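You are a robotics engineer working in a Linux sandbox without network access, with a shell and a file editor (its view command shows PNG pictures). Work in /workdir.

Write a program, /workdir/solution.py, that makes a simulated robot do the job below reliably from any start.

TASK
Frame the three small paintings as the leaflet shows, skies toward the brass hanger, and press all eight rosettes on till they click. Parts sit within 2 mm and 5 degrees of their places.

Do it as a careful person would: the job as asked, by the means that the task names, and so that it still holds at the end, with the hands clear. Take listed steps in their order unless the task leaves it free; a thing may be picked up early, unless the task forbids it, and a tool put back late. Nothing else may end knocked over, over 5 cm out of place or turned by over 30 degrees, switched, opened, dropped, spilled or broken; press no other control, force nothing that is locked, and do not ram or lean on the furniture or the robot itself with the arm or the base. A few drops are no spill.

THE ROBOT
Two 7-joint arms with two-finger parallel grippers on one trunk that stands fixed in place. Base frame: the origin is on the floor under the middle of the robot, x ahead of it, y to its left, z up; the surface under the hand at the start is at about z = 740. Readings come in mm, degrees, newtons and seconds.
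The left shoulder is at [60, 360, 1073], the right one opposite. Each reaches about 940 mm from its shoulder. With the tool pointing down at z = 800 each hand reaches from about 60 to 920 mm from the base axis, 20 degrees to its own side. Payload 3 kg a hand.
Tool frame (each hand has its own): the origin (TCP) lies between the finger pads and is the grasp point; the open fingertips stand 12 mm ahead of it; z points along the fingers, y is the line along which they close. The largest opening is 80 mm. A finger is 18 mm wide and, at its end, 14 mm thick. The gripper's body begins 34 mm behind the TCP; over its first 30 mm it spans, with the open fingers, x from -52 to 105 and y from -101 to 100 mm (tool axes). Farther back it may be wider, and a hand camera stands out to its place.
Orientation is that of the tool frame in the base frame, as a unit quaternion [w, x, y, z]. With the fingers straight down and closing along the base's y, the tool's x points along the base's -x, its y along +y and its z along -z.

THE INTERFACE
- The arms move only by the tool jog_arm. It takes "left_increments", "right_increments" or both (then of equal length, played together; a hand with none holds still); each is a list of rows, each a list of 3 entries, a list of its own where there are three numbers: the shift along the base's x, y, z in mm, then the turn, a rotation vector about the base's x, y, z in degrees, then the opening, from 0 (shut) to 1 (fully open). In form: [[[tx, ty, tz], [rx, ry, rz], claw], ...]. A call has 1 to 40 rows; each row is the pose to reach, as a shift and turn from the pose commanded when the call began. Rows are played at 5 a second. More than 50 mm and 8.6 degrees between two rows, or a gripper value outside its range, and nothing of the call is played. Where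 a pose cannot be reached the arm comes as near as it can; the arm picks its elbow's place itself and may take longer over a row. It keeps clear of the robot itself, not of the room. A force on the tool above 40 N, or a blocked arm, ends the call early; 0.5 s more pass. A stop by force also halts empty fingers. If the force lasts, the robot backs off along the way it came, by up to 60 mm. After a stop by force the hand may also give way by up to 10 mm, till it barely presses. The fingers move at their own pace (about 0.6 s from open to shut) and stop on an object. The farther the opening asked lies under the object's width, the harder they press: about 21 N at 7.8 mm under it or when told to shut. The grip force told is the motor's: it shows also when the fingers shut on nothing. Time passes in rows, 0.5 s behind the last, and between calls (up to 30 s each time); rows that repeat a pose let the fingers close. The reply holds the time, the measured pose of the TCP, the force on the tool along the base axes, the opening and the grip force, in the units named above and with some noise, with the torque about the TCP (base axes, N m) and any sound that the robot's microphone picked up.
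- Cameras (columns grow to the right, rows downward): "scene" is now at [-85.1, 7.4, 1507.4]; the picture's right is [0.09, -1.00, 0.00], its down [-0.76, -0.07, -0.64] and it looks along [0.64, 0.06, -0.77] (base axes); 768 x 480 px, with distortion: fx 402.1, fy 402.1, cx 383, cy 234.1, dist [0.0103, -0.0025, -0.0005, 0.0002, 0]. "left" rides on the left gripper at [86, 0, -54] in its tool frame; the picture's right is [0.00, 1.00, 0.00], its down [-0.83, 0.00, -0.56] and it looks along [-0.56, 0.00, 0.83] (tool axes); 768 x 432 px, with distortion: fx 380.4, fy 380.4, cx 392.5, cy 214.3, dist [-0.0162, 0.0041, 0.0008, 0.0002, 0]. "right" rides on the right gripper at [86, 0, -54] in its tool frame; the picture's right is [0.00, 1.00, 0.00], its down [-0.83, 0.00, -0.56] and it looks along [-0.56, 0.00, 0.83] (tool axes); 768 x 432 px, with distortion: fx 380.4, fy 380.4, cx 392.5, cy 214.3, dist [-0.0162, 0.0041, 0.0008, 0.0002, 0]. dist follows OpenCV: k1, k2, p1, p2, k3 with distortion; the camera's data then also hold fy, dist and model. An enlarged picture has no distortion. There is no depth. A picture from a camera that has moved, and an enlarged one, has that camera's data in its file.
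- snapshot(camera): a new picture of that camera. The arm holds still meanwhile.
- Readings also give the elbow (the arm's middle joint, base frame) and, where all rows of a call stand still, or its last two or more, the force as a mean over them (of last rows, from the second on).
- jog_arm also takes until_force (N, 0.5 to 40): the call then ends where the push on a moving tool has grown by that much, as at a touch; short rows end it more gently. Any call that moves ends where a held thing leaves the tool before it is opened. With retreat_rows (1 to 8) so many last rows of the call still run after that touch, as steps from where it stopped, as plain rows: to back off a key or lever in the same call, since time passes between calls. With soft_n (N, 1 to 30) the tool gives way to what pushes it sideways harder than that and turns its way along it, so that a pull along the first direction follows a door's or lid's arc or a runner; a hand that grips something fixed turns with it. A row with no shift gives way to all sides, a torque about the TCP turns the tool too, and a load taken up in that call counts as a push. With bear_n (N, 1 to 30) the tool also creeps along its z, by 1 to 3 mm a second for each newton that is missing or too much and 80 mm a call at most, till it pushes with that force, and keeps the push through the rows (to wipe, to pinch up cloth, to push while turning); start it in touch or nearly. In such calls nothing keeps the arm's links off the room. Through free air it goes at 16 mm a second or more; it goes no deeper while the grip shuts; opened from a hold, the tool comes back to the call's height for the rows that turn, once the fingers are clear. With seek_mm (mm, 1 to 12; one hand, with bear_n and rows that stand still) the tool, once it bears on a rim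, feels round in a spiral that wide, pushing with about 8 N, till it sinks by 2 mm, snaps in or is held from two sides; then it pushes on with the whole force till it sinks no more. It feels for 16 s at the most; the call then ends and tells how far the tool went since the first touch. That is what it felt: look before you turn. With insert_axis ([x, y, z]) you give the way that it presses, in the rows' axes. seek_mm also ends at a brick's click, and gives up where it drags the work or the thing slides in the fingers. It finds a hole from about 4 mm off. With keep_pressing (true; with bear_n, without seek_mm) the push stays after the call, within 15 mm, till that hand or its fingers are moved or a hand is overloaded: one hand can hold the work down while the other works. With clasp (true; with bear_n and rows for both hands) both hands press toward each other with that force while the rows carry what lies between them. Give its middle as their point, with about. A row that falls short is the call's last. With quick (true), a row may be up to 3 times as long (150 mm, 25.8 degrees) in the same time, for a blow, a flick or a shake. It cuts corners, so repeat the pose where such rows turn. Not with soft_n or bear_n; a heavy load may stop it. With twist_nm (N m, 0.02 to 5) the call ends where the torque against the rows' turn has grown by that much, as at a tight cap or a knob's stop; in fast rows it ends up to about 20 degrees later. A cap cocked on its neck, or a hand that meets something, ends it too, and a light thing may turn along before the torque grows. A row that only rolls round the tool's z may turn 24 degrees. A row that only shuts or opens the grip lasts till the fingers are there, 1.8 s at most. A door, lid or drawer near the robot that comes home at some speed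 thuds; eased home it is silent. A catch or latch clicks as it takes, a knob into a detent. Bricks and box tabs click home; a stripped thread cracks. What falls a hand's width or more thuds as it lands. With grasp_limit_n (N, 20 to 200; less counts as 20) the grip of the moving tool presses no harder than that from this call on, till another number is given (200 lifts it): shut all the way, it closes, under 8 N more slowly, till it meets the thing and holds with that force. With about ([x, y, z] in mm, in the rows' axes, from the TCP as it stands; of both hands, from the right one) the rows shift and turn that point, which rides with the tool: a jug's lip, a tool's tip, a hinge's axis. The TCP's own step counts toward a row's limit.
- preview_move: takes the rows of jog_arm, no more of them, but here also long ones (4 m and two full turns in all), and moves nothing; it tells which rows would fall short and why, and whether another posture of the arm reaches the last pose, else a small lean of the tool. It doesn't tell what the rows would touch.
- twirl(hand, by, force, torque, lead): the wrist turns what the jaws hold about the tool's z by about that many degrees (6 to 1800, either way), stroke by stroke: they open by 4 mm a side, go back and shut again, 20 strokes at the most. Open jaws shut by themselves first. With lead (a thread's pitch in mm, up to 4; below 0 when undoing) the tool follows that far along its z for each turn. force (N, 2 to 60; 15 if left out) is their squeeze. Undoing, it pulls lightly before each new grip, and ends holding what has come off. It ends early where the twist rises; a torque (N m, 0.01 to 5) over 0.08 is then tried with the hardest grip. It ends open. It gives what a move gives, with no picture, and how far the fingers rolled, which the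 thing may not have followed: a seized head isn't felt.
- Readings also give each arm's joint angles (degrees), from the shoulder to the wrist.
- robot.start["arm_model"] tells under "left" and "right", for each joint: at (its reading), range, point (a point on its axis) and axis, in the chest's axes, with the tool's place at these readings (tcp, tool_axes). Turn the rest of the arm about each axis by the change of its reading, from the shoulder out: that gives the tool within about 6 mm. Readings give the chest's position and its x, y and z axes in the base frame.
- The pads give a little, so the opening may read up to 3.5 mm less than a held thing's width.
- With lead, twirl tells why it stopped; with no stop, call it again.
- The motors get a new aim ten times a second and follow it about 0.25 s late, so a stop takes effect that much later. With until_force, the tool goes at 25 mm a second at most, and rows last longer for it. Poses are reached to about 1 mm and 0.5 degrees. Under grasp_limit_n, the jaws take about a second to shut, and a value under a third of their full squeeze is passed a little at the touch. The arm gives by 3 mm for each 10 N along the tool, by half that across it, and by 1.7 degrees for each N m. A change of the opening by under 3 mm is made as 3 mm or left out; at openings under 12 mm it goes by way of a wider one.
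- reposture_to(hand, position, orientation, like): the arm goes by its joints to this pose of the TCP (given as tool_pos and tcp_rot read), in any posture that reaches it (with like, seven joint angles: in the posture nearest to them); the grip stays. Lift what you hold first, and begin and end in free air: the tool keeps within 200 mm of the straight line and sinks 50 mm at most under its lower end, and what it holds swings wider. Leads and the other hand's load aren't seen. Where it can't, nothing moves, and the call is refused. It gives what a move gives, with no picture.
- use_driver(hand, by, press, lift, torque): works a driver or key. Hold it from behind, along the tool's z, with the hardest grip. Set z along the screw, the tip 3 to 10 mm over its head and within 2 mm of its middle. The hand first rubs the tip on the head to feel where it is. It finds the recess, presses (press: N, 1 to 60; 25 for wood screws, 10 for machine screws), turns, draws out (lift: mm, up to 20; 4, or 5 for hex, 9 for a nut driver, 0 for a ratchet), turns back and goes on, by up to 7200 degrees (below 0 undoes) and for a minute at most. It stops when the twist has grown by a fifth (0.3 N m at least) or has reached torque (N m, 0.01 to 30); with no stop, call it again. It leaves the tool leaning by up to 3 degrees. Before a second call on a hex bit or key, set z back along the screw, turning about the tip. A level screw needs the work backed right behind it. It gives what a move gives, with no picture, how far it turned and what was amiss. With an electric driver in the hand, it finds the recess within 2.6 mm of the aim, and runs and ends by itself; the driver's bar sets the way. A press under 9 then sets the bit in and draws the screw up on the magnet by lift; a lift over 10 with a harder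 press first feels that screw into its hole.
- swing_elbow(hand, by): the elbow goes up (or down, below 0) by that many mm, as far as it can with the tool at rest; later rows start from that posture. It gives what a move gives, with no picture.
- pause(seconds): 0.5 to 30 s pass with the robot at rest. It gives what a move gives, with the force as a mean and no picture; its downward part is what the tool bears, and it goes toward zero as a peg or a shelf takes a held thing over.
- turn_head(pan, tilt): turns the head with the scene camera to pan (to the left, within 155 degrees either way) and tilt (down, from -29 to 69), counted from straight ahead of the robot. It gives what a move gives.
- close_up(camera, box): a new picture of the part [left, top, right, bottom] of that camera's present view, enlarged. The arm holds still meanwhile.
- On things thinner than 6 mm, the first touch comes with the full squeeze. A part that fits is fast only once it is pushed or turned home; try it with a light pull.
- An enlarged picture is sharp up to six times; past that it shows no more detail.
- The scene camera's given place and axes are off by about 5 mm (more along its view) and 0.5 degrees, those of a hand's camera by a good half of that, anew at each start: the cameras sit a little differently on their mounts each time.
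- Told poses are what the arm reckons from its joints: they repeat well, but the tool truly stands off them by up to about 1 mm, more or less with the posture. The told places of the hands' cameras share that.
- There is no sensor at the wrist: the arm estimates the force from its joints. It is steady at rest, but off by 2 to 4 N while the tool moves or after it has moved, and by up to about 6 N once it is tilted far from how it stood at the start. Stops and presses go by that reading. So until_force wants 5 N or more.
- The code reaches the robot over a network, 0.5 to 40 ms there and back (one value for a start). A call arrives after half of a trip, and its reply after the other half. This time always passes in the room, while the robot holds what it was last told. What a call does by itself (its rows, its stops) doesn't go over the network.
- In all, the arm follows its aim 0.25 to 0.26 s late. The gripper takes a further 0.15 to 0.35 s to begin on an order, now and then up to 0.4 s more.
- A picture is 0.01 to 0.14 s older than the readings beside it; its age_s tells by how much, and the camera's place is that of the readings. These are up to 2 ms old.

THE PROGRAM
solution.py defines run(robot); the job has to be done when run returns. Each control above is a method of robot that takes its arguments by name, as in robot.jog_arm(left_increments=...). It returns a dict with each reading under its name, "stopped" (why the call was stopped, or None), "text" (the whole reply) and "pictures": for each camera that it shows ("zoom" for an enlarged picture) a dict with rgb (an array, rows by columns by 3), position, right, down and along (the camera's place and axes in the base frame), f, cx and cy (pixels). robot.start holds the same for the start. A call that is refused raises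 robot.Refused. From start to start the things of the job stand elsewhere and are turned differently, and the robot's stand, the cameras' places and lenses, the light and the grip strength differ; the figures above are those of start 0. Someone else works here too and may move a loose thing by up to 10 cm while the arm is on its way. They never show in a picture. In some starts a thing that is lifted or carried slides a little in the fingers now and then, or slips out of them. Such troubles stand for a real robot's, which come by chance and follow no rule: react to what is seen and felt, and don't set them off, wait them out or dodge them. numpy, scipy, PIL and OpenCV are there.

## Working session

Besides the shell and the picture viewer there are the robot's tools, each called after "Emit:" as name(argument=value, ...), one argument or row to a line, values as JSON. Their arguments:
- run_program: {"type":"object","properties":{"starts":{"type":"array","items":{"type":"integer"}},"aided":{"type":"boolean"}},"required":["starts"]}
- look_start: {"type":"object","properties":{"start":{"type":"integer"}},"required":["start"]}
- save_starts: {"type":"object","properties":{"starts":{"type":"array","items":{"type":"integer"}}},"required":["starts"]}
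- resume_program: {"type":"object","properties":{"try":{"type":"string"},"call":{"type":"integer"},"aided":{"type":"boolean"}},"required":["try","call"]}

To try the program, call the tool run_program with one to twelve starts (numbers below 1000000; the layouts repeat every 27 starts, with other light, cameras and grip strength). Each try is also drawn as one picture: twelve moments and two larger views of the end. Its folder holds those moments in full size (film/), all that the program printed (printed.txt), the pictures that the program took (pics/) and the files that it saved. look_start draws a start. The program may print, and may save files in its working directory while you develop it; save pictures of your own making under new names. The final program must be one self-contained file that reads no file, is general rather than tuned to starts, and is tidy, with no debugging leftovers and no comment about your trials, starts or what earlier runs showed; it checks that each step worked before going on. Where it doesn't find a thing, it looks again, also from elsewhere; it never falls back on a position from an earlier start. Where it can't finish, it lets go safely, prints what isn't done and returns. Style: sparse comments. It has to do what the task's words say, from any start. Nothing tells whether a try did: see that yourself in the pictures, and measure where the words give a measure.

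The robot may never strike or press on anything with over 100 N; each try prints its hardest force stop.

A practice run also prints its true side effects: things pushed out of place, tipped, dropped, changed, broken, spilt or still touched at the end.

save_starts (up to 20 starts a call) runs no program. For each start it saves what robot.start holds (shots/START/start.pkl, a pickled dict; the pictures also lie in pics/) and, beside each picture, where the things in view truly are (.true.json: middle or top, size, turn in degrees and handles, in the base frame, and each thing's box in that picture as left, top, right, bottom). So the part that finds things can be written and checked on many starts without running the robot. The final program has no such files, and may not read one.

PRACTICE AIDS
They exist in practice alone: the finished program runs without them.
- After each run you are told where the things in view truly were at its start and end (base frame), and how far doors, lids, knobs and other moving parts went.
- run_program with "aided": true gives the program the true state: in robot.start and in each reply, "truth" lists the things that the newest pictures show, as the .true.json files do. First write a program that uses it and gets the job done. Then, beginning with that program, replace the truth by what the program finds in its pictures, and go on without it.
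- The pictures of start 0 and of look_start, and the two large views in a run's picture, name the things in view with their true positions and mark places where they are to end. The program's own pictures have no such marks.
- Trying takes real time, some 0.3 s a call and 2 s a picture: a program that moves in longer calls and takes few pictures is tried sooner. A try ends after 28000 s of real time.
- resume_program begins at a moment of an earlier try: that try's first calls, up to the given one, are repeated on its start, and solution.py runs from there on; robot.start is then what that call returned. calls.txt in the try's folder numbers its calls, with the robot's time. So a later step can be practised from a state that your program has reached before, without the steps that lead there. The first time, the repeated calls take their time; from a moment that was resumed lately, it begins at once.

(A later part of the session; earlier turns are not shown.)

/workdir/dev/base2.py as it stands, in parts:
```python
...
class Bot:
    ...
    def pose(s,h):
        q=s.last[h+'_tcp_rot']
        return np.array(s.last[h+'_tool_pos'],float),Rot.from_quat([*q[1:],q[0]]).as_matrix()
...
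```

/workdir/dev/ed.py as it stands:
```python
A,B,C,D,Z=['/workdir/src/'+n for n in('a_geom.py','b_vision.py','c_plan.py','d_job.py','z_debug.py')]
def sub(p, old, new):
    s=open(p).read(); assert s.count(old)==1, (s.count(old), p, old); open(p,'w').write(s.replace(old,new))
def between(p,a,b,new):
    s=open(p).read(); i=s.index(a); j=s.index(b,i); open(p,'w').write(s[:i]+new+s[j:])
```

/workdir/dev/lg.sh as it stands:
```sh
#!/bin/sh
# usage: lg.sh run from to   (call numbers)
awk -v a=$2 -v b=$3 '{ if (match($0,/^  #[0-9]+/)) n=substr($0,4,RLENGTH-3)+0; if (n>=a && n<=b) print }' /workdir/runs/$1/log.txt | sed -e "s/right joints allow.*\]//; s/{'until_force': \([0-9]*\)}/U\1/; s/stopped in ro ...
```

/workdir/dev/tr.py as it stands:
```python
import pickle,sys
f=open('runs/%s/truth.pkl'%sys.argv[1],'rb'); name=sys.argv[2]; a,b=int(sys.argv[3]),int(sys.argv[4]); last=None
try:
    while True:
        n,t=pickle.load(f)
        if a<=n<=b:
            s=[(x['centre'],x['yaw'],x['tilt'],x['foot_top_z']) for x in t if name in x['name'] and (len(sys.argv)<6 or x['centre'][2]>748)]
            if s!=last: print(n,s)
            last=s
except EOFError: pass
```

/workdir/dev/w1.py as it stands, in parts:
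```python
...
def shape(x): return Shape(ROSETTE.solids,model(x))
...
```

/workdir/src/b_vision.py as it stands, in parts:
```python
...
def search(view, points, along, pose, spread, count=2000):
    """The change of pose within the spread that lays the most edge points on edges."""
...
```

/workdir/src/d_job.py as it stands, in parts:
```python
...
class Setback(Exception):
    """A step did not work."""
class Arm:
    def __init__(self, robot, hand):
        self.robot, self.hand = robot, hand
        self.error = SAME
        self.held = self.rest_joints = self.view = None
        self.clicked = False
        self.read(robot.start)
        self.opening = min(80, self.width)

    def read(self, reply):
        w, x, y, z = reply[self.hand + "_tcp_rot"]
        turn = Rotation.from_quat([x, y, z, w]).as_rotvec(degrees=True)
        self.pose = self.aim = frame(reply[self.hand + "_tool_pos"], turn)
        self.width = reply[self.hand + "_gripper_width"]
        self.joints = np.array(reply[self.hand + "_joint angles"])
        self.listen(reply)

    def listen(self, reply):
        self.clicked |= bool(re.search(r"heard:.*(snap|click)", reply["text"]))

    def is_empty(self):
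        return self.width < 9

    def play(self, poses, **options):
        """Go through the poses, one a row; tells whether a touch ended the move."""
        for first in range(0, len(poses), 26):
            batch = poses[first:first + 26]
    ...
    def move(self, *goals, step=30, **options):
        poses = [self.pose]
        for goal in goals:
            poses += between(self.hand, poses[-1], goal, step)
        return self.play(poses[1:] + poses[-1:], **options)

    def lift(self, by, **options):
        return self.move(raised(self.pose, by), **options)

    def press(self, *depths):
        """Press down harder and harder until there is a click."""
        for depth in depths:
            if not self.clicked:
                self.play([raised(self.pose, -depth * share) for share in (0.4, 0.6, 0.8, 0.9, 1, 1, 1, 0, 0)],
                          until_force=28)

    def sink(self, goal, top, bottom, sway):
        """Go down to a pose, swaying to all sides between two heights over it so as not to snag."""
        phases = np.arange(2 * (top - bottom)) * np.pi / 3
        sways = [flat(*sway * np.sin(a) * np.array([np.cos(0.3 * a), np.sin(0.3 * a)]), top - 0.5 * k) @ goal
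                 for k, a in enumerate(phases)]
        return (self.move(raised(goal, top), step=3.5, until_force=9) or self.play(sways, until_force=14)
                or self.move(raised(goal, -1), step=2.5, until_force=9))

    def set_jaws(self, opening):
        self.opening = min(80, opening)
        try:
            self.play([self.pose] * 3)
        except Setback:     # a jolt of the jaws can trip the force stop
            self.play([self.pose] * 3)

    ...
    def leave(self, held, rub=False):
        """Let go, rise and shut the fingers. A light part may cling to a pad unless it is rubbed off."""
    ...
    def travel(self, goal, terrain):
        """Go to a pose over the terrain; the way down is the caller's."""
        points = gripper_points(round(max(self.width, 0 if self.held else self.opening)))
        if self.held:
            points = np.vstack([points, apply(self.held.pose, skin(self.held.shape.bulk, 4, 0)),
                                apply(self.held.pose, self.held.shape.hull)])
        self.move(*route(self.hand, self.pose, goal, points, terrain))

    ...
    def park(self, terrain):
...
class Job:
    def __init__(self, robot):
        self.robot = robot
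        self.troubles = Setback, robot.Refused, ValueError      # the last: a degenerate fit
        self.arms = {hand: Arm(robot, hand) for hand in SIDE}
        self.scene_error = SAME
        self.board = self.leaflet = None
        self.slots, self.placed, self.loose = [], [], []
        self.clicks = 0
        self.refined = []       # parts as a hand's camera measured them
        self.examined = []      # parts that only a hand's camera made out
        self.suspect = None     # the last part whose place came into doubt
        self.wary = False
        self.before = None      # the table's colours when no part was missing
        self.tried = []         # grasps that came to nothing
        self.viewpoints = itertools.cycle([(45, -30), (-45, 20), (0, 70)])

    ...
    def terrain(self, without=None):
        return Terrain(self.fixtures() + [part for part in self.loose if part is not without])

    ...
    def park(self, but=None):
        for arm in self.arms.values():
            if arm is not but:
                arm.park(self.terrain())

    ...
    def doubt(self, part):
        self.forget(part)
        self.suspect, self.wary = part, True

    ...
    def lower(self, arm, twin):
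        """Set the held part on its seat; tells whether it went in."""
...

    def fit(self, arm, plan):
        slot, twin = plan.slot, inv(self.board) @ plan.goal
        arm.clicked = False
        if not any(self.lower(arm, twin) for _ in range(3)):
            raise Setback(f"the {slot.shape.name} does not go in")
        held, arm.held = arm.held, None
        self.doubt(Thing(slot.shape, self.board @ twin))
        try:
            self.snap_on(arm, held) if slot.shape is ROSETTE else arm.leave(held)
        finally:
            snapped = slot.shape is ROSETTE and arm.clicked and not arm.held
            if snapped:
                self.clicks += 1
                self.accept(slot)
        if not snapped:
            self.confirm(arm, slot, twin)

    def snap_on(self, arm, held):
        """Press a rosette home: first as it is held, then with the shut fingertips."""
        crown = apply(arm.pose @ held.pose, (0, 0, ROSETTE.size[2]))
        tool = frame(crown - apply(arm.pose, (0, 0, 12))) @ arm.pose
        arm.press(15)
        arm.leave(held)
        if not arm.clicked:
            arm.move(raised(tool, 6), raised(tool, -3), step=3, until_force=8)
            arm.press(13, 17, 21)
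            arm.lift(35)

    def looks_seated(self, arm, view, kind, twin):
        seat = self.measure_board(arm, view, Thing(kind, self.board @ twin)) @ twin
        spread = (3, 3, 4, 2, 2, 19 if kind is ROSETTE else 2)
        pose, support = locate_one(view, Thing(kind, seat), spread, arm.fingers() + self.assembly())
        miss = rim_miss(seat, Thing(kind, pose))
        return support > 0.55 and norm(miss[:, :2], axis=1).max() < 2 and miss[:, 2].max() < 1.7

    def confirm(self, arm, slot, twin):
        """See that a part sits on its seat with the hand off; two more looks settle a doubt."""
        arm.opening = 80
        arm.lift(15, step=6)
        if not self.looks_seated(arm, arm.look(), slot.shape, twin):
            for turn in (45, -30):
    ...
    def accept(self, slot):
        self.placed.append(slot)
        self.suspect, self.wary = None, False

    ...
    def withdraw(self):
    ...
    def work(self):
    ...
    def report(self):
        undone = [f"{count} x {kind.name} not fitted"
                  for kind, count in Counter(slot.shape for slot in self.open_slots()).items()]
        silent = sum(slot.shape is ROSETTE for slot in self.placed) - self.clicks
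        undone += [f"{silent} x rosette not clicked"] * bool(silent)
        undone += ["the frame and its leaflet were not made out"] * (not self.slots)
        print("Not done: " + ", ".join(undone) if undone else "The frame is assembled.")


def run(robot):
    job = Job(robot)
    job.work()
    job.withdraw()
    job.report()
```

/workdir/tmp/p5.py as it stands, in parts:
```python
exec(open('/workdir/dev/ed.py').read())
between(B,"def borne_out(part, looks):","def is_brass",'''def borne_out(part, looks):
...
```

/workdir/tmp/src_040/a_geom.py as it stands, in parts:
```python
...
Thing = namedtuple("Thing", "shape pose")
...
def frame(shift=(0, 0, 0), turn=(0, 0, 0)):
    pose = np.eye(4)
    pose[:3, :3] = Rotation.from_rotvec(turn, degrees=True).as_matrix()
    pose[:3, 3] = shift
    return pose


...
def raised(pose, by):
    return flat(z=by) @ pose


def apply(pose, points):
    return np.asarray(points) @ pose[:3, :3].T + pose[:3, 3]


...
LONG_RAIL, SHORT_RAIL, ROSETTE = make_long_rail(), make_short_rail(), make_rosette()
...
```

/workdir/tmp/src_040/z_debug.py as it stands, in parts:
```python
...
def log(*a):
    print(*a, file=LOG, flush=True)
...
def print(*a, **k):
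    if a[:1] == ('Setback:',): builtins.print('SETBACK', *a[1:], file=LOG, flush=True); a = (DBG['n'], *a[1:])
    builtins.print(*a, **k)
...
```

```bash
cd /workdir && grep -n "pop" runs/042_start78/log.txt | cut -c1-300; sh dev/lg.sh 042_start78 432 452 230 | grep -v genexpr;  grep -l "heard.*pop" runs/*/log.txt
```

```text
637:  #447 jog_ r n3 [ 1.  -0.6 -3.1]  -> [611.9, 17.2, 779.8] w 23.7 F [-1.0, -1.0, -0.3] t 661.2  heard: pop
 #434 jog_ r n11 [-138.4 128.24 30.94] -> [610.4, 18.0, 797.4] w 18.7 F [-1.7, 0.2, -0.4] t 651.1 
 #435 jog_ r n2 [-0.2 -0.46 -2.16] U8 -> [609.6, 17.5, 795.0] w 18.7 F [-1.1, 0.6, -1.0] t 652.0 
 fit188 measure_load rosette q 0.65 d [-0.16 0.1 0.19 -0.12 -0.11 0.32] at [609.75 17.65 780.45 -0.31] 
 fit189 measure_load rosette q 0.71 d [-0.44 0.21 0.63 0.32 1.55 0.28] at [609.2 17.83 780.88 -0.36] 
measure_load tool in part [ -0.1 -0.22 14.55 0.14 0.22 -17.52] tip 0 (2.0s)
 fit190 measure_board board q 0.73 d [ 0.53 0.85 0.19 0.01 0.11 -0.11] at [661.47 130.79 740.19 -0.34] 
sight [-1.13 -0.94 13.17 -0.29 -0.29 0. ] xy 1.47 top 13.26 (4.2s)
 #438 jog_ r n2 [0.58 0.82 0.08] U8 -> [610.5, 17.5, 794.7] w 18.7 F [-1.4, 1.0, -0.6] t 653.3 
 fit191 measure_load rosette q 0.69 d [ 0.03 0.33 0.04 0.01 -0.04 -0.17] at [610.68 17.99 780.19 -0.48] 
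 fit192 measure_load rosette q 0.68 d [-0.02 0.35 0.08 0.11 -0.1 -0.13] at [610.64 18.02 780.23 -0.44] 
measure_load tool in part [ -0.13 -0.56 14.51 0.12 0.25 -17.35] tip 0 (2.1s)
 fit193 measure_board board q 0.72 d [-0.08 0.28 0.03 0.05 0.18 -0. ] at [661.4 131.07 740.03 -0.34] 
sight [-0.16 -0.85 13.1 -0.32 -0.39 0. ] xy 0.86 top 13.21 (4.4s)
 #441 jog_ r n2 [-0.06 -0.09 -3.23] U8 -> [610.5, 17.8, 792.5] w 18.7 F [-1.5, 0.8, -0.5] t 654.6 
 #442 jog_ r n5 [ 0. 0. -10.5] U9 -> [610.9, 17.9, 782.9] w 18.7 F [-1.6, -0.8, 4.0] t 656.1 
 #443 jog_ r n2 [ 0. 0. -1.] U9 -> [611.0, 17.9, 782.9] w 18.7 F [-1.6, -0.8, 4.0] t 657.1 
 fit194 measure_load rosette q 0.70 d [-0.19 0.17 0.16 0.07 -0.26 0.28] at [611.02 18.66 768.55 -0.43] 
 fit195 measure_load rosette q 0.70 d [-0.36 0.22 0.3 0.27 -0.6 0.55] at [610.91 18.75 768.7 -0.16] 
measure_load tool in part [ 0.08 -0.72 14.35 0.01 0.5 -17.63] tip 0 (1.9s)
 fit196 measure_board board q 0.73 d [ 0.11 -0.04 0.09 0.04 0.07 -0.03] at [661.5 131.03 740.09 -0.37] 
sight [ 0.22 -0.18 1.47 0.11 -0.48 -0. ] xy 0.28 top 1.56 (3.9s)
 #446 jog_ r n9 [ 0.28 -0.38 2.31] U28 -> [612.0, 17.3, 779.8] w 18.7 F [3.4, 1.1, -5.3] t 660.1 heard: snap
 #447 jog_ r n3 [ 1. -0.6 -3.1] -> [611.9, 17.2, 779.8] w 23.7 F [-1.0, -1.0, -0.3] t 661.2 heard: pop
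 #448 jog_ r n3 [ 0. 0. 45.] -> [611.3, 16.3, 824.7] w 23.7 F [-0.5, -2.0, 0.0] t 662.4 
 #449 jog_ r n3 [0. 0. 0.] -> [611.3, 16.3, 824.8] w 0.0 F [-0.6, -2.1, 0.0] t 663.9 
 #450 jog_ r n3 [ 0. 0. 35.2] -> [611.7, 16.8, 859.3] w 0.0 F [-2.2, 0.2, 0.2] t 665.1 
 #451 jog_ r n26 [-192.43 -490.29 103.46] -> [418.9, -473.8, 963.9] w 79.8 F [-1.3, 0.6, -1.7] t 671.6 
 #452 jog_ r n10 [ -68.9 -176.2 36.1] -> [349.7, -649.6, 999.3] w 79.8 F [-0.7, -0.5, -0.3] t 674.2 
runs/042_start78/log.txt
```

```bash
cd /workdir && cat > dev/y8.py <<'E'
import glob,re,sys,numpy as np
R=[]
for f in sorted(sum([glob.glob(f'/workdir/runs/{p}_*/log.txt') for p in sys.argv[1:]],[])):
    L=[l for l in open(f) if l.startswith('  #')]
    for a,b,c in zip(L,L[1:],L[2:]):
        if "'until_force': 28" in b:
            z=lambda l:float(re.search(r'-> \[([^\]]*)\]',l)[1].split(',')[2]); F=lambda l:float(re.search(r'F \[([^\]]*)\]',l)[1].split(',')[2])
            R.append((z(a)-z(b),F(b),F(b)-F(c),F(a)-F(c),'stopped' in b,'snap' in b,float(re.search(r' w ([\d.]+)',b)[1])>9,f.split('/')[-2],b.split()[0]))
A=np.array([r[:7] for r in R],float); np.set_printoptions(precision=1,suppress=True,linewidth=200)
for st in (0,1):
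    B=A[(A[:,4]==st)&(A[:,6]==1)]; print('stopped',st,len(B),'snaps',B[:,5].sum())
    for k,n in enumerate(('sunk','F after','F rel','F before')): print('  ',n,np.percentile(B[:,k],[0,2,10,50,90,98,100]))
print('shut presses',(A[:,6]==0).sum()); print([r[7:]+(round(r[0],1),r[5]) for r in R if not r[6]][:12])
print(sorted([(round(r[2],1),round(r[0],1),*r[7:]) for r in R])[:6])
E
python3 dev/y8.py 035 040 042
```

```text
stopped 0 157 snaps 152.0
   sunk [0.3 0.5 1.  1.5 2.2 3.  3.8]
   F after [-7.4 -5.5 -4.5 -2.4 -0.1  1.2  1.6]
   F rel [-5.6 -4.7 -4.1 -2.5 -0.6  0.1  0.6]
   F before [-0.5  0.1  1.6  4.9  6.8  8.1  8.5]
stopped 1 68 snaps 68.0
   sunk [0.8 1.  1.1 1.3 1.8 2.1 2.5]
   F after [-2.5 -1.9 -0.5  1.8  4.2  5.2  5.8]
   F rel [-1.1 -1.  -0.3  1.2  3.8  4.6  5.7]
   F before [-1.7 -1.1 -0.4  0.8  5.7  7.2  8.3]
shut presses 5
[('040_start69', '#435', 0.3, True), ('040_start70', '#426', 0.4, True), ('040_start73', '#419', 0.1, True), ('042_start76', '#485', 0.3, True), ('042_start76', '#516', 0.2, True)]
[(-5.6, 2.7, '035_start42', '#662'), (-5.1, 2.6, '035_start48', '#437'), (-5.0, 3.1, '042_start78', '#446'), (-4.7, 3.0, '040_start70', '#356'), (-4.6, 1.6, '035_start42', '#456'), (-4.6, 1.9, '042_start81', '#470')]
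```

```bash
cd /workdir && python3 - <<'E'
exec(open('/workdir/dev/ed.py').read())
sub(D,"        self.clicked = False\n        self.read(robot.start)","        self.clicks = self.counted = 0      # rosettes heard to snap on: in all, and before the present one\n        self.read(robot.start)")
between(D,"    def listen(self, reply):","    def is_empty(self):",'''    def listen(self, reply):
        heard = " ".join(re.findall("heard:.*", reply["text"]))
        self.clicks += len(re.findall("snap|click", heard)) - heard.count("pop")

    @property
    def clicked(self):
        return self.clicks > self.counted

''')
between(D,"    def press(self, *depths):","    def sink(self",'''    def press(self, *depths):
        """Press down harder and harder until there is a click. Each press eases off but never pulls."""
        for depth in depths:
            if not self.clicked:
                pushes = [depth * share for share in (0.4, 0.6, 0.8, 0.9, 1, 1, 1)] + [4.5, 4.5]
                self.play([raised(self.pose, -push) for push in pushes], until_force=28)

    def press_on(self, tool):
        """Press a rosette with the shut fingertips, which touch it at a given pose."""
        self.move(raised(tool, 6), raised(tool, -3), step=3, until_force=8)
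        self.press(13, 17, 21)
        self.lift(35)

''')
sub(D,"        self.clicks = 0\n        self.refined","        self.crowns = []        # for each fitted rosette, an arm and the pose in which it can press it\n        self.refined")
between(D,"    def fit(self, arm, plan):","    def looks_seated(self",'''    def fit(self, arm, plan):
        slot, twin = plan.slot, inv(self.board) @ plan.goal
        arm.counted = arm.clicks
        if not any(self.lower(arm, twin) for _ in range(3)):
            raise Setback(f"the {slot.shape.name} does not go in")
        held, arm.held = arm.held, None
        self.doubt(Thing(slot.shape, self.board @ twin))
        try:
            self.snap_on(arm, held) if slot.shape is ROSETTE else arm.leave(held)
        finally:
            snapped = slot.shape is ROSETTE and arm.clicked and not arm.held
            if snapped:
                self.accept(slot)
        if not snapped:
            self.confirm(arm, slot, twin)

    def snap_on(self, arm, held):
        """Press a rosette home: first as it is held, then with the shut fingertips."""
        crown = apply(arm.pose @ held.pose, (0, 0, ROSETTE.size[2]))
        tool = frame(crown - apply(arm.pose, (0, 0, 12))) @ arm.pose
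        self.crowns.append((arm, tool))
        arm.press(15)
        arm.leave(held)
        if not arm.clicked:
            arm.press_on(tool)

    def unclicked(self):
        return max(0, sum(slot.shape is ROSETTE for slot in self.placed)
                   - sum(arm.clicks for arm in self.arms.values()))

    def press_again(self):
        """Go over the rosettes once more while one has not clicked or has popped off since."""
        for arm, tool in reversed(self.crowns):
            if self.unclicked():
                with suppress(*self.troubles):
                    self.park(but=arm)
                    arm.counted = arm.clicks
                    arm.set_jaws(0)
                    arm.travel(raised(tool, 10), self.terrain())
                    arm.press_on(tool)

''')
sub(D,"""        silent = sum(slot.shape is ROSETTE for slot in self.placed) - self.clicks
        undone += [f"{silent} x rosette not clicked"] * bool(silent)
""","""        undone += [f"{self.unclicked()} x rosette not clicked"] * bool(self.unclicked())
""")
sub(D,"    job.work()\n    job.withdraw()","    job.work()\n    job.press_again()\n    job.withdraw()")
E
for s in "80 72 94" "82 72 94"; do set -- $s; sh dev/lg.sh 042_start$1 $2 $3 170 | grep -E "measure_load|^sight|seated|U9|approach"; python3 dev/tr.py 042_start$1 field $2 $3 | tail -8; done
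```

```text
 fit86 measure_load field painting q 0.62 d [ 0.05 -0.46 0.44 -0.06 0.12 -0.08] at [ 474.1 -237.5 752.06 61.22] 
 fit87 measure_load field painting q 0.82 d [-0.15 -0.9 0.21 -0.27 1.92 -0.97] at [ 474.48 -238.11 751.53 60.33] 
measure_load tool in part [-10.28 0.84 17.37 0.36 -11.92 0.95] tip 0 (0.1s)
 fit88 measure_load field painting q 0.40 d [ 0.15 -0.09 0.22 -0.04 0.16 0.13] at [712.46 80.23 755.45 0.1 ] 
 fit89 measure_load field painting q 0.61 d [ 3.61 0.35 -2.03 0.17 -1.24 0.61] at [716.04 80.78 753.46 0.58] 
 fit90 measure_load field painting q 0.65 d [ 0.46 2.55 -0.66 0.66 0.82 2.87] at [712.69 83.42 754.46 2.84] 
 fit91 measure_load field painting q 0.69 d [ 0.67 2.14 -0.09 1.09 -0.14 2.13] at [712.99 82.92 755.2 2.1 ] 
measure_load tool in part [-13.57 0.12 19.47 0.13 -10.68 0.36] tip 0 (0.1s)
sight [ 3.78 -0.55 6.92 0.14 -1.39 0.58] xy 4.18 top 7.76 (2.4s)
 fit93 measure_load field painting q 0.62 d [ 0.03 -0.1 0.09 -0.01 -0.03 -0.02] at [712.6 80.46 755.43 -0.25] 
 fit94 measure_load field painting q 0.62 d [-0.01 -0.06 0.22 0.3 -0.14 0.18] at [712.57 80.57 755.58 -0.05] 
measure_load tool in part [-13.59 0.22 19.38 0.14 -10.65 0.37] tip 0 (0.1s)
sight [ 0.41 -0.86 8.87 0.09 -0.04 -0.26] xy 1.14 top 8.94 (3.5s)
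 fit96 measure_load field painting q 0.61 d [-0.19 -0.16 -0.16 -0.02 -0.05 0.03] at [712.42 81.66 755.58 0.31] 
 fit97 measure_load field painting q 0.64 d [ 0.36 -0.46 -0.47 0.12 -0.33 0.15] at [712.99 81.41 755.34 0.43] 
measure_load tool in part [-13.39 0.37 19.54 0.16 -10.6 0.34] tip 0 (0.1s)
sight [ 0.64 0.41 8.78 -0.48 -0.13 0.27] xy 0.96 top 9.09 (1.8s)
 #84 jog_ r n3 [ 0. 0. -6.] U9 -> [698.1, 81.9, 766.8] w 56.7 F [0.2, -0.5, 0.3] t 160.8 
 #85 jog_ r n2 [ 0. 0. -1.] U9 -> [698.2, 82.0, 766.6] w 56.7 F [0.4, -0.9, 2.1] t 161.7 
 fit99 measure_load field painting q 0.57 d [ 0.05 0.35 -0.17 -0. 0.19 0.01] at [711.61 81.95 746.84 0.33] 
 fit100 measure_load field painting q 0.63 d [ 1.21 -0.22 -1.3 -0.27 0.75 -0.21] at [712.72 81.3 745.58 0.11] 
 fit101 measure_load field painting q 0.72 d [-3.03 2.11 2.59 0.82 -0.36 0.63] at [708.56 83.92 749.72 0.95] 
measure_load tool in part [-13.49 0.02 19.7 0.16 -10.79 0.33] tip 0 (0.1s)
sight [-0.35 0.25 0.22 -0.32 0.24 0.31] xy 0.66 top 0.51 (2.0s)
 fit104 looks_seated field painting q 0.92 d [-3.42 2.44 2.36 -0.1 -0.22 0.58] at [708.4 83.8 749.07 0.59] truth [706.0, 82.0, 753.0] yaw -89.0 tilt 0 z [749.0, 758.0]
 fit106 looks_seated field painting q 0.85 d [-3.76 2.42 2.64 0.12 -0.13 0.85] at [707.4 83.87 748.85 0.72] truth [706.0, 82.0, 753.0] yaw -89.0 tilt 0 z [749.0, 758.0]
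76 [([709.0, 81.0, 788.0], -89.0, 2, [782.0, 794.0])]
77 [([710.0, 81.0, 760.0], -89.0, 2, [754.0, 766.0])]
79 [([707.0, 81.0, 762.0], -90.0, 1, [757.0, 767.0])]
81 [([707.0, 82.0, 762.0], -89.0, 1, [757.0, 767.0])]
83 [([706.0, 82.0, 760.0], -89.0, 1, [755.0, 765.0])]
84 [([706.0, 82.0, 754.0], -89.0, 0, [749.0, 759.0])]
85 [([706.0, 82.0, 754.0], -89.0, 0, [749.0, 758.0])]
87 [([706.0, 82.0, 753.0], -89.0, 0, [749.0, 758.0])]
 fit45 measure_load field painting q 0.79 d [ 0.03 -0.22 0.16 0.01 -0.03 -0.05] at [659.05 -17.9 755.52 0.15] 
measure_load tool in part [ 1.41 -0.39 17.87 0.57 -0.24 -179.57] tip 0 (0.1s)
sight [ 0.53 0.74 9.14 0.12 -0. 0.37] xy 1.19 top 9.20 (1.7s)
 fit47 measure_load field painting q 0.76 d [-0.01 0.11 -0.09 0.02 -0.08 -0.01] at [658.95 -18.58 755.53 -0.32] 
measure_load tool in part [ 1.44 -0.49 17.96 0.45 -0.27 -179.57] tip 0 (0.1s)
sight [ 0.79 -0.16 9.32 0.11 -0.09 -0.07] xy 0.85 top 9.42 (2.0s)
 #78 jog_ r n3 [ 0. 0. -6.] U9 -> [659.9, -19.1, 765.0] w 56.8 F [-0.7, 2.3, -0.6] t 130.5 
 #79 jog_ r n2 [ 0. 0. -1.] U9 -> [660.0, -19.0, 765.0] w 56.8 F [-1.5, 1.7, 0.4] t 131.4 
 fit49 measure_load field painting q 0.75 d [-0.01 0.08 0.02 -0.02 -0.14 0.02] at [658.73 -18.37 747.05 -0.3 ] 
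 fit50 measure_load field painting q 0.94 d [ 0.95 0.52 0.95 -0.37 -0.83 0.34] at [659.74 -17.98 747.97 0.02] 
measure_load tool in part [ 0.66 -1.08 17.01 -0.85 0.32 -179.91] tip 0 (0.1s)
sight [ 1.3 0.4 1.76 -0.14 -1.16 0.23] xy 1.50 top 2.47 (2.0s)
 #82 jog_ r n2 [0.25 0.16 0.6 ] U9 -> [661.2, -19.1, 767.5] w 56.8 F [-0.2, 1.0, -3.0] t 133.4 
 #84 jog_ r n3 [ 0. 0. -1.97] U9 -> [661.1, -19.0, 764.2] w 56.8 F [0.0, 2.0, 2.8] t 136.4 
 fit52 measure_load field painting q 0.78 d [-0.22 -0.11 0.15 -0.01 -0.54 -0.22] at [660.32 -18.05 747.32 -0.2 ] 
measure_load tool in part [ 1. -0.97 16.87 -1.69 0.33 -179.68] tip 0 (0.1s)
sight [ 1.83 0.53 0.98 -0.03 -0.54 0.02] xy 1.92 top 1.29 (2.4s)
 fit55 looks_seated field painting q 0.92 d [ 2.7 0.59 0.9 0.31 -1.98 0.1 ] at [661.46 -18.01 746.97 -0.06] truth [663.0, -19.0, 752.0] yaw -90.0 tilt 2 z [746.0, 758.0]
 fit57 looks_seated field painting q 0.83 d [ 3.42 0.78 1.16 -0.22 -2.24 0.02] at [662.65 -19.15 747.74 -0.12] truth [663.0, -19.0, 752.0] yaw -90.0 tilt 2 z [746.0, 758.
75 [([662.0, -19.0, 761.0], -90.0, 1, [756.0, 767.0])]
77 [([661.0, -19.0, 758.0], -90.0, 1, [753.0, 764.0])]
78 [([661.0, -19.0, 753.0], -90.0, 1, [747.0, 758.0])]
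81 [([661.0, -19.0, 754.0], -90.0, 0, [750.0, 759.0])]
82 [([662.0, -19.0, 755.0], -90.0, 0, [751.0, 760.0])]
83 [([662.0, -20.0, 753.0], -90.0, 0, [749.0, 758.0])]
84 [([663.0, -19.0, 752.0], -90.0, 2, [747.0, 758.0])]
86 [([663.0, -19.0, 752.0], -90.0, 2, [746.0, 758.0])]
```

```bash
cd /workdir && cat > dev/y9.py <<'E'
import sys,cv2,numpy as np
I=[]
for a in sys.argv[1:]:
    run,f=a.split(':'); im=cv2.imread(f'/workdir/runs/{run}/fit{int(f):03d}.jpg')[120:432,170:610]
    im=cv2.resize(im,None,fx=1.5,fy=1.5,interpolation=cv2.INTER_CUBIC); cv2.putText(im,a[4:],(5,25),0,.8,(0,255,255),2); I.append(im)
while len(I)%3: I.append(I[0]*0)
cv2.imwrite('/workdir/tmp/a.png',np.vstack([np.hstack(I[j:j+3]) for j in range(0,len(I),3)]))
E
python3 dev/y9.py 042_start80:87 042_start80:88 042_start80:89 042_start80:94 042_start80:99 042_start80:101; sh dev/lg.sh 042_start80 66 78 190 | grep -v genexpr
```

```text
 #67 jog_ r n23 [ 111.74 391.65 -173.18] -> [461.1, -258.3, 826.5] w 80.0 F [0.0, -0.4, 0.0] t 141.6 
 fit83 inspect field painting q 0.89 d [ 1.17 -1.18 -0.15 -0.02 0.03 0.01] at [ 473.82 -238.29 739.85 61.19] truth [472.0, -240.0, 744.0] yaw -29.0 tilt 0 z [740.0, 749.0]
 fit84 inspect rosette q 0.61 d [ 6.22 1.21 -0.02 0.02 0.05 -7.83] at [ 570.22 -209.79 739.98 -7.83] truth [568.0, -211.0, 747.0] yaw -99.0 tilt 0 z [740.0, 753.0]
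 #69 jog_ r n5 [ 7.82 11.1 -48.92] -> [469.4, -247.4, 777.9] w 74.1 F [-0.8, -0.7, -0.9] t 143.6 
 #70 jog_ r n2 [-0.48 0.2 -0.32] U8 -> [469.3, -247.4, 778.0] w 74.1 F [-0.4, -0.9, -1.0] t 144.5 
 fit85 approach field painting q 0.79 d [ 0.1 0.08 0.09 -0.01 -0.09 -0.21] at [ 473.72 -238.31 740.09 60.98] truth [472.0, -240.0, 744.0] yaw -29.0 tilt 0 z [740.0, 749.0]
approach FIT field painting at [ 473.74 -238.44 744.5 61.19] tip 0 foot 0.0 -> [0. 0.] cost 1.5 right tool [ 468.96 -246.96 757.58 61.19] open 74 grip [-10. 17.58 10. ] (16.3s)
 #72 jog_ r n7 [ 0.04 0.24 -20. ] U7 -> [468.8, -246.8, 757.5] w 74.1 F [-0.8, -0.6, 0.2] t 146.6 
 #73 jog_ r n3 [-0.16 0.16 -0.08] -> [468.7, -246.8, 757.4] w 56.7 F [-0.8, -0.5, 0.2] t 148.5 
 #74 jog_ r n3 [ 0. 0. 12.] -> [468.8, -246.1, 769.2] w 56.7 F [-0.8, -0.6, 0.3] t 149.6 
 fit86 measure_load field painting q 0.62 d [ 0.05 -0.46 0.44 -0.06 0.12 -0.08] at [ 474.1 -237.5 752.06 61.22] 
 fit87 measure_load field painting q 0.82 d [-0.15 -0.9 0.21 -0.27 1.92 -0.97] at [ 474.48 -238.11 751.53 60.33] 
measure_load tool in part [-10.28 0.84 17.37 0.36 -11.92 0.95] tip 0 (0.1s)
 #76 jog_ r n21 [232.91 327.39 31.47] -> [701.4, 81.1, 800.8] w 56.7 F [-0.2, -0.8, -0.1] t 154.5 
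 #77 jog_ r n2 [ 0.31 0.19 -28.43] U8 -> [702.0, 80.7, 772.6] w 56.7 F [-0.6, 0.0, 0.1] t 156.3 
 fit88 measure_load field painting q 0.40 d [ 0.15 -0.09 0.22 -0.04 0.16 0.13] at [712.46 80.23 755.45 0.1 ] 
 fit89 measure_load field painting q 0.61 d [ 3.61 0.35 -2.03 0.17 -1.24 0.61] at [716.04 80.78 753.46 0.58] 
 fit90 measure_load field painting q 0.65 d [ 0.46 2.55 -0.66 0.66 0.82 2.87] at [712.69 83.42 754.46 2.84] 
 fit91 measure_load field painting q 0.69 d [ 0.67 2.14 -0.09 1.09 -0.14 2.13] at [712.99 82.92 755.2 2.1 ] 
measure_load tool in part [-13.57 0.12 19.47 0.13 -10.68 0.36] tip 0 (0.1s)
 fit92 measure_board board q 0.85 d [0.27 0.44 0.54 0.02 0.01 0.02] at [712.25 81.33 740.54 -0.01] 
sight [ 3.78 -0.55 6.92 0.14 -1.39 0.58] xy 4.18 top 7.76 (2.4s)
```

View /workdir/tmp/a.png

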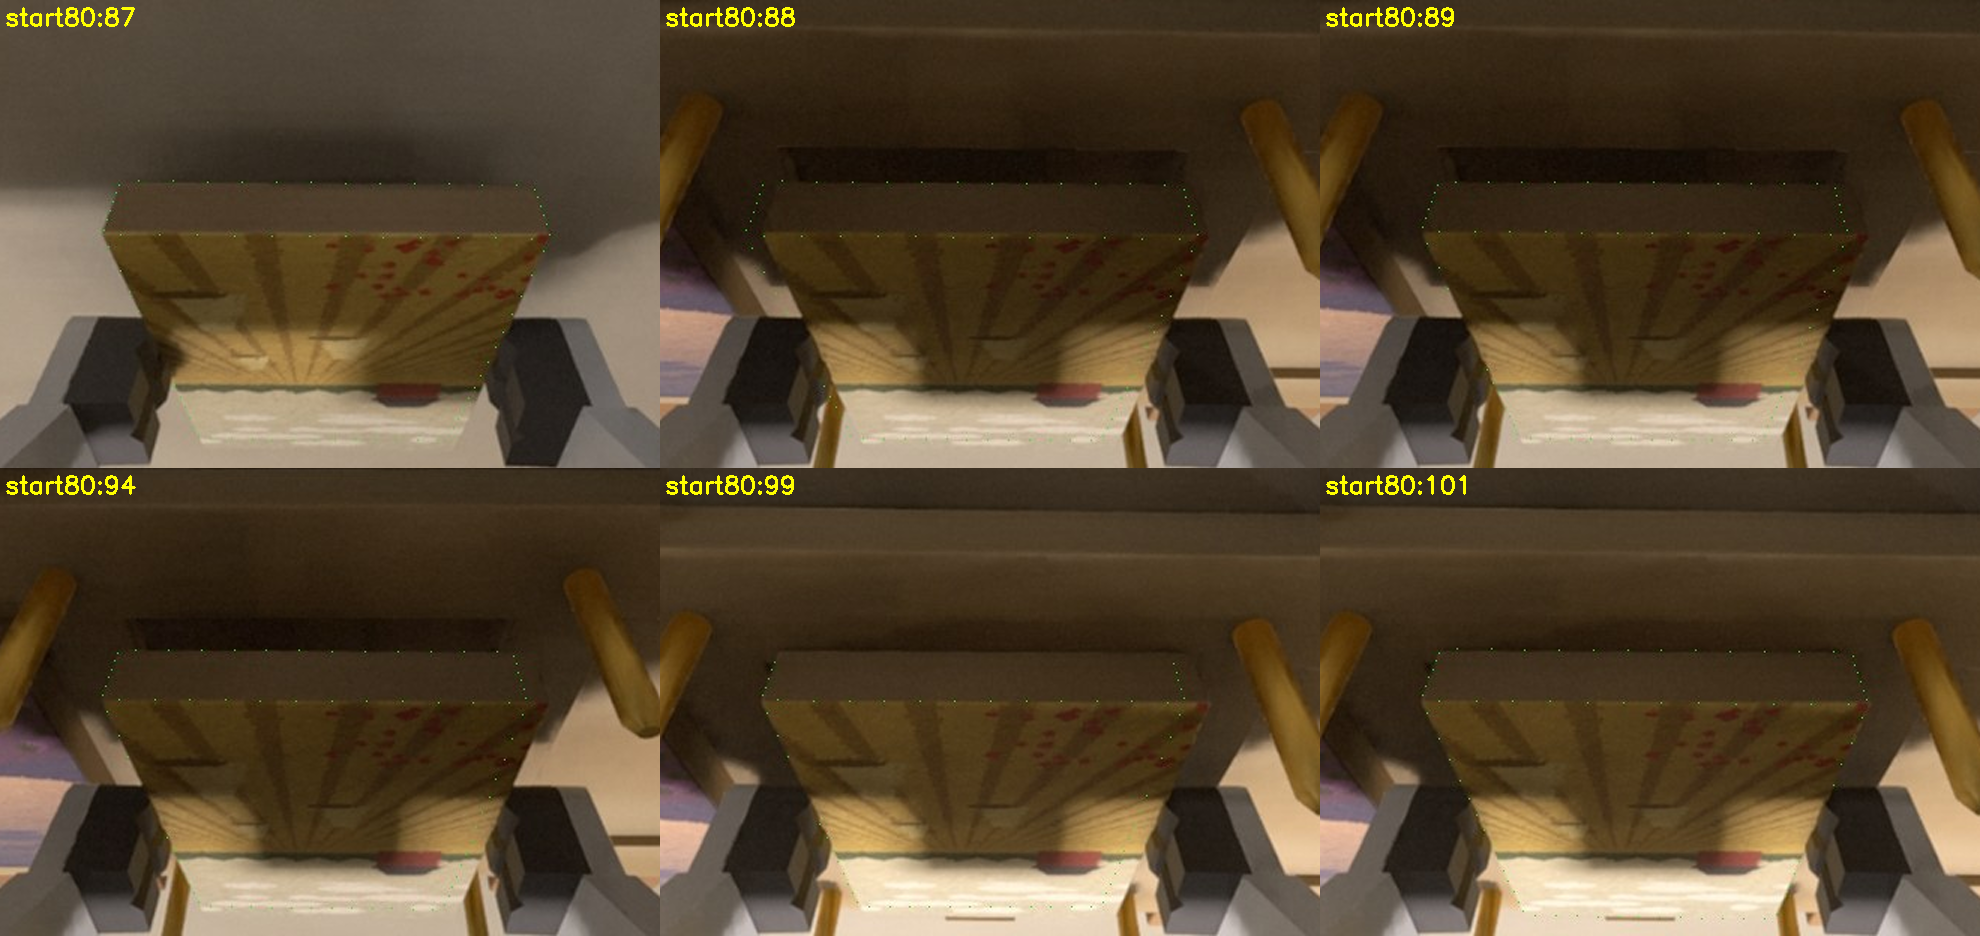

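```bash
cd /workdir && ls && ls src && wc -l src/* && cat build.sh && ls runs | tail -5
```

```text
__pycache__
build.sh
dev
exp
exp.sh
fits.pkl
log.txt
pics
runs
shots
solution.py
src
start0
tmp
truth.pkl
a_geom.py
b_vision.py
c_plan.py
d_job.py
z_debug.py
  288 src/a_geom.py
  400 src/b_vision.py
  358 src/c_plan.py
  765 src/d_job.py
  104 src/z_debug.py
 1915 total
#!/bin/sh
cd /workdir
if [ "$1" = final ]; then cat src/[a-y]_*.py > solution.py; else cat src/[a-z]_*.py > solution.py; fi
python3 -m py_compile solution.py && wc -l solution.py
042_start79
042_start80
042_start81
042_start82
042_start83
```

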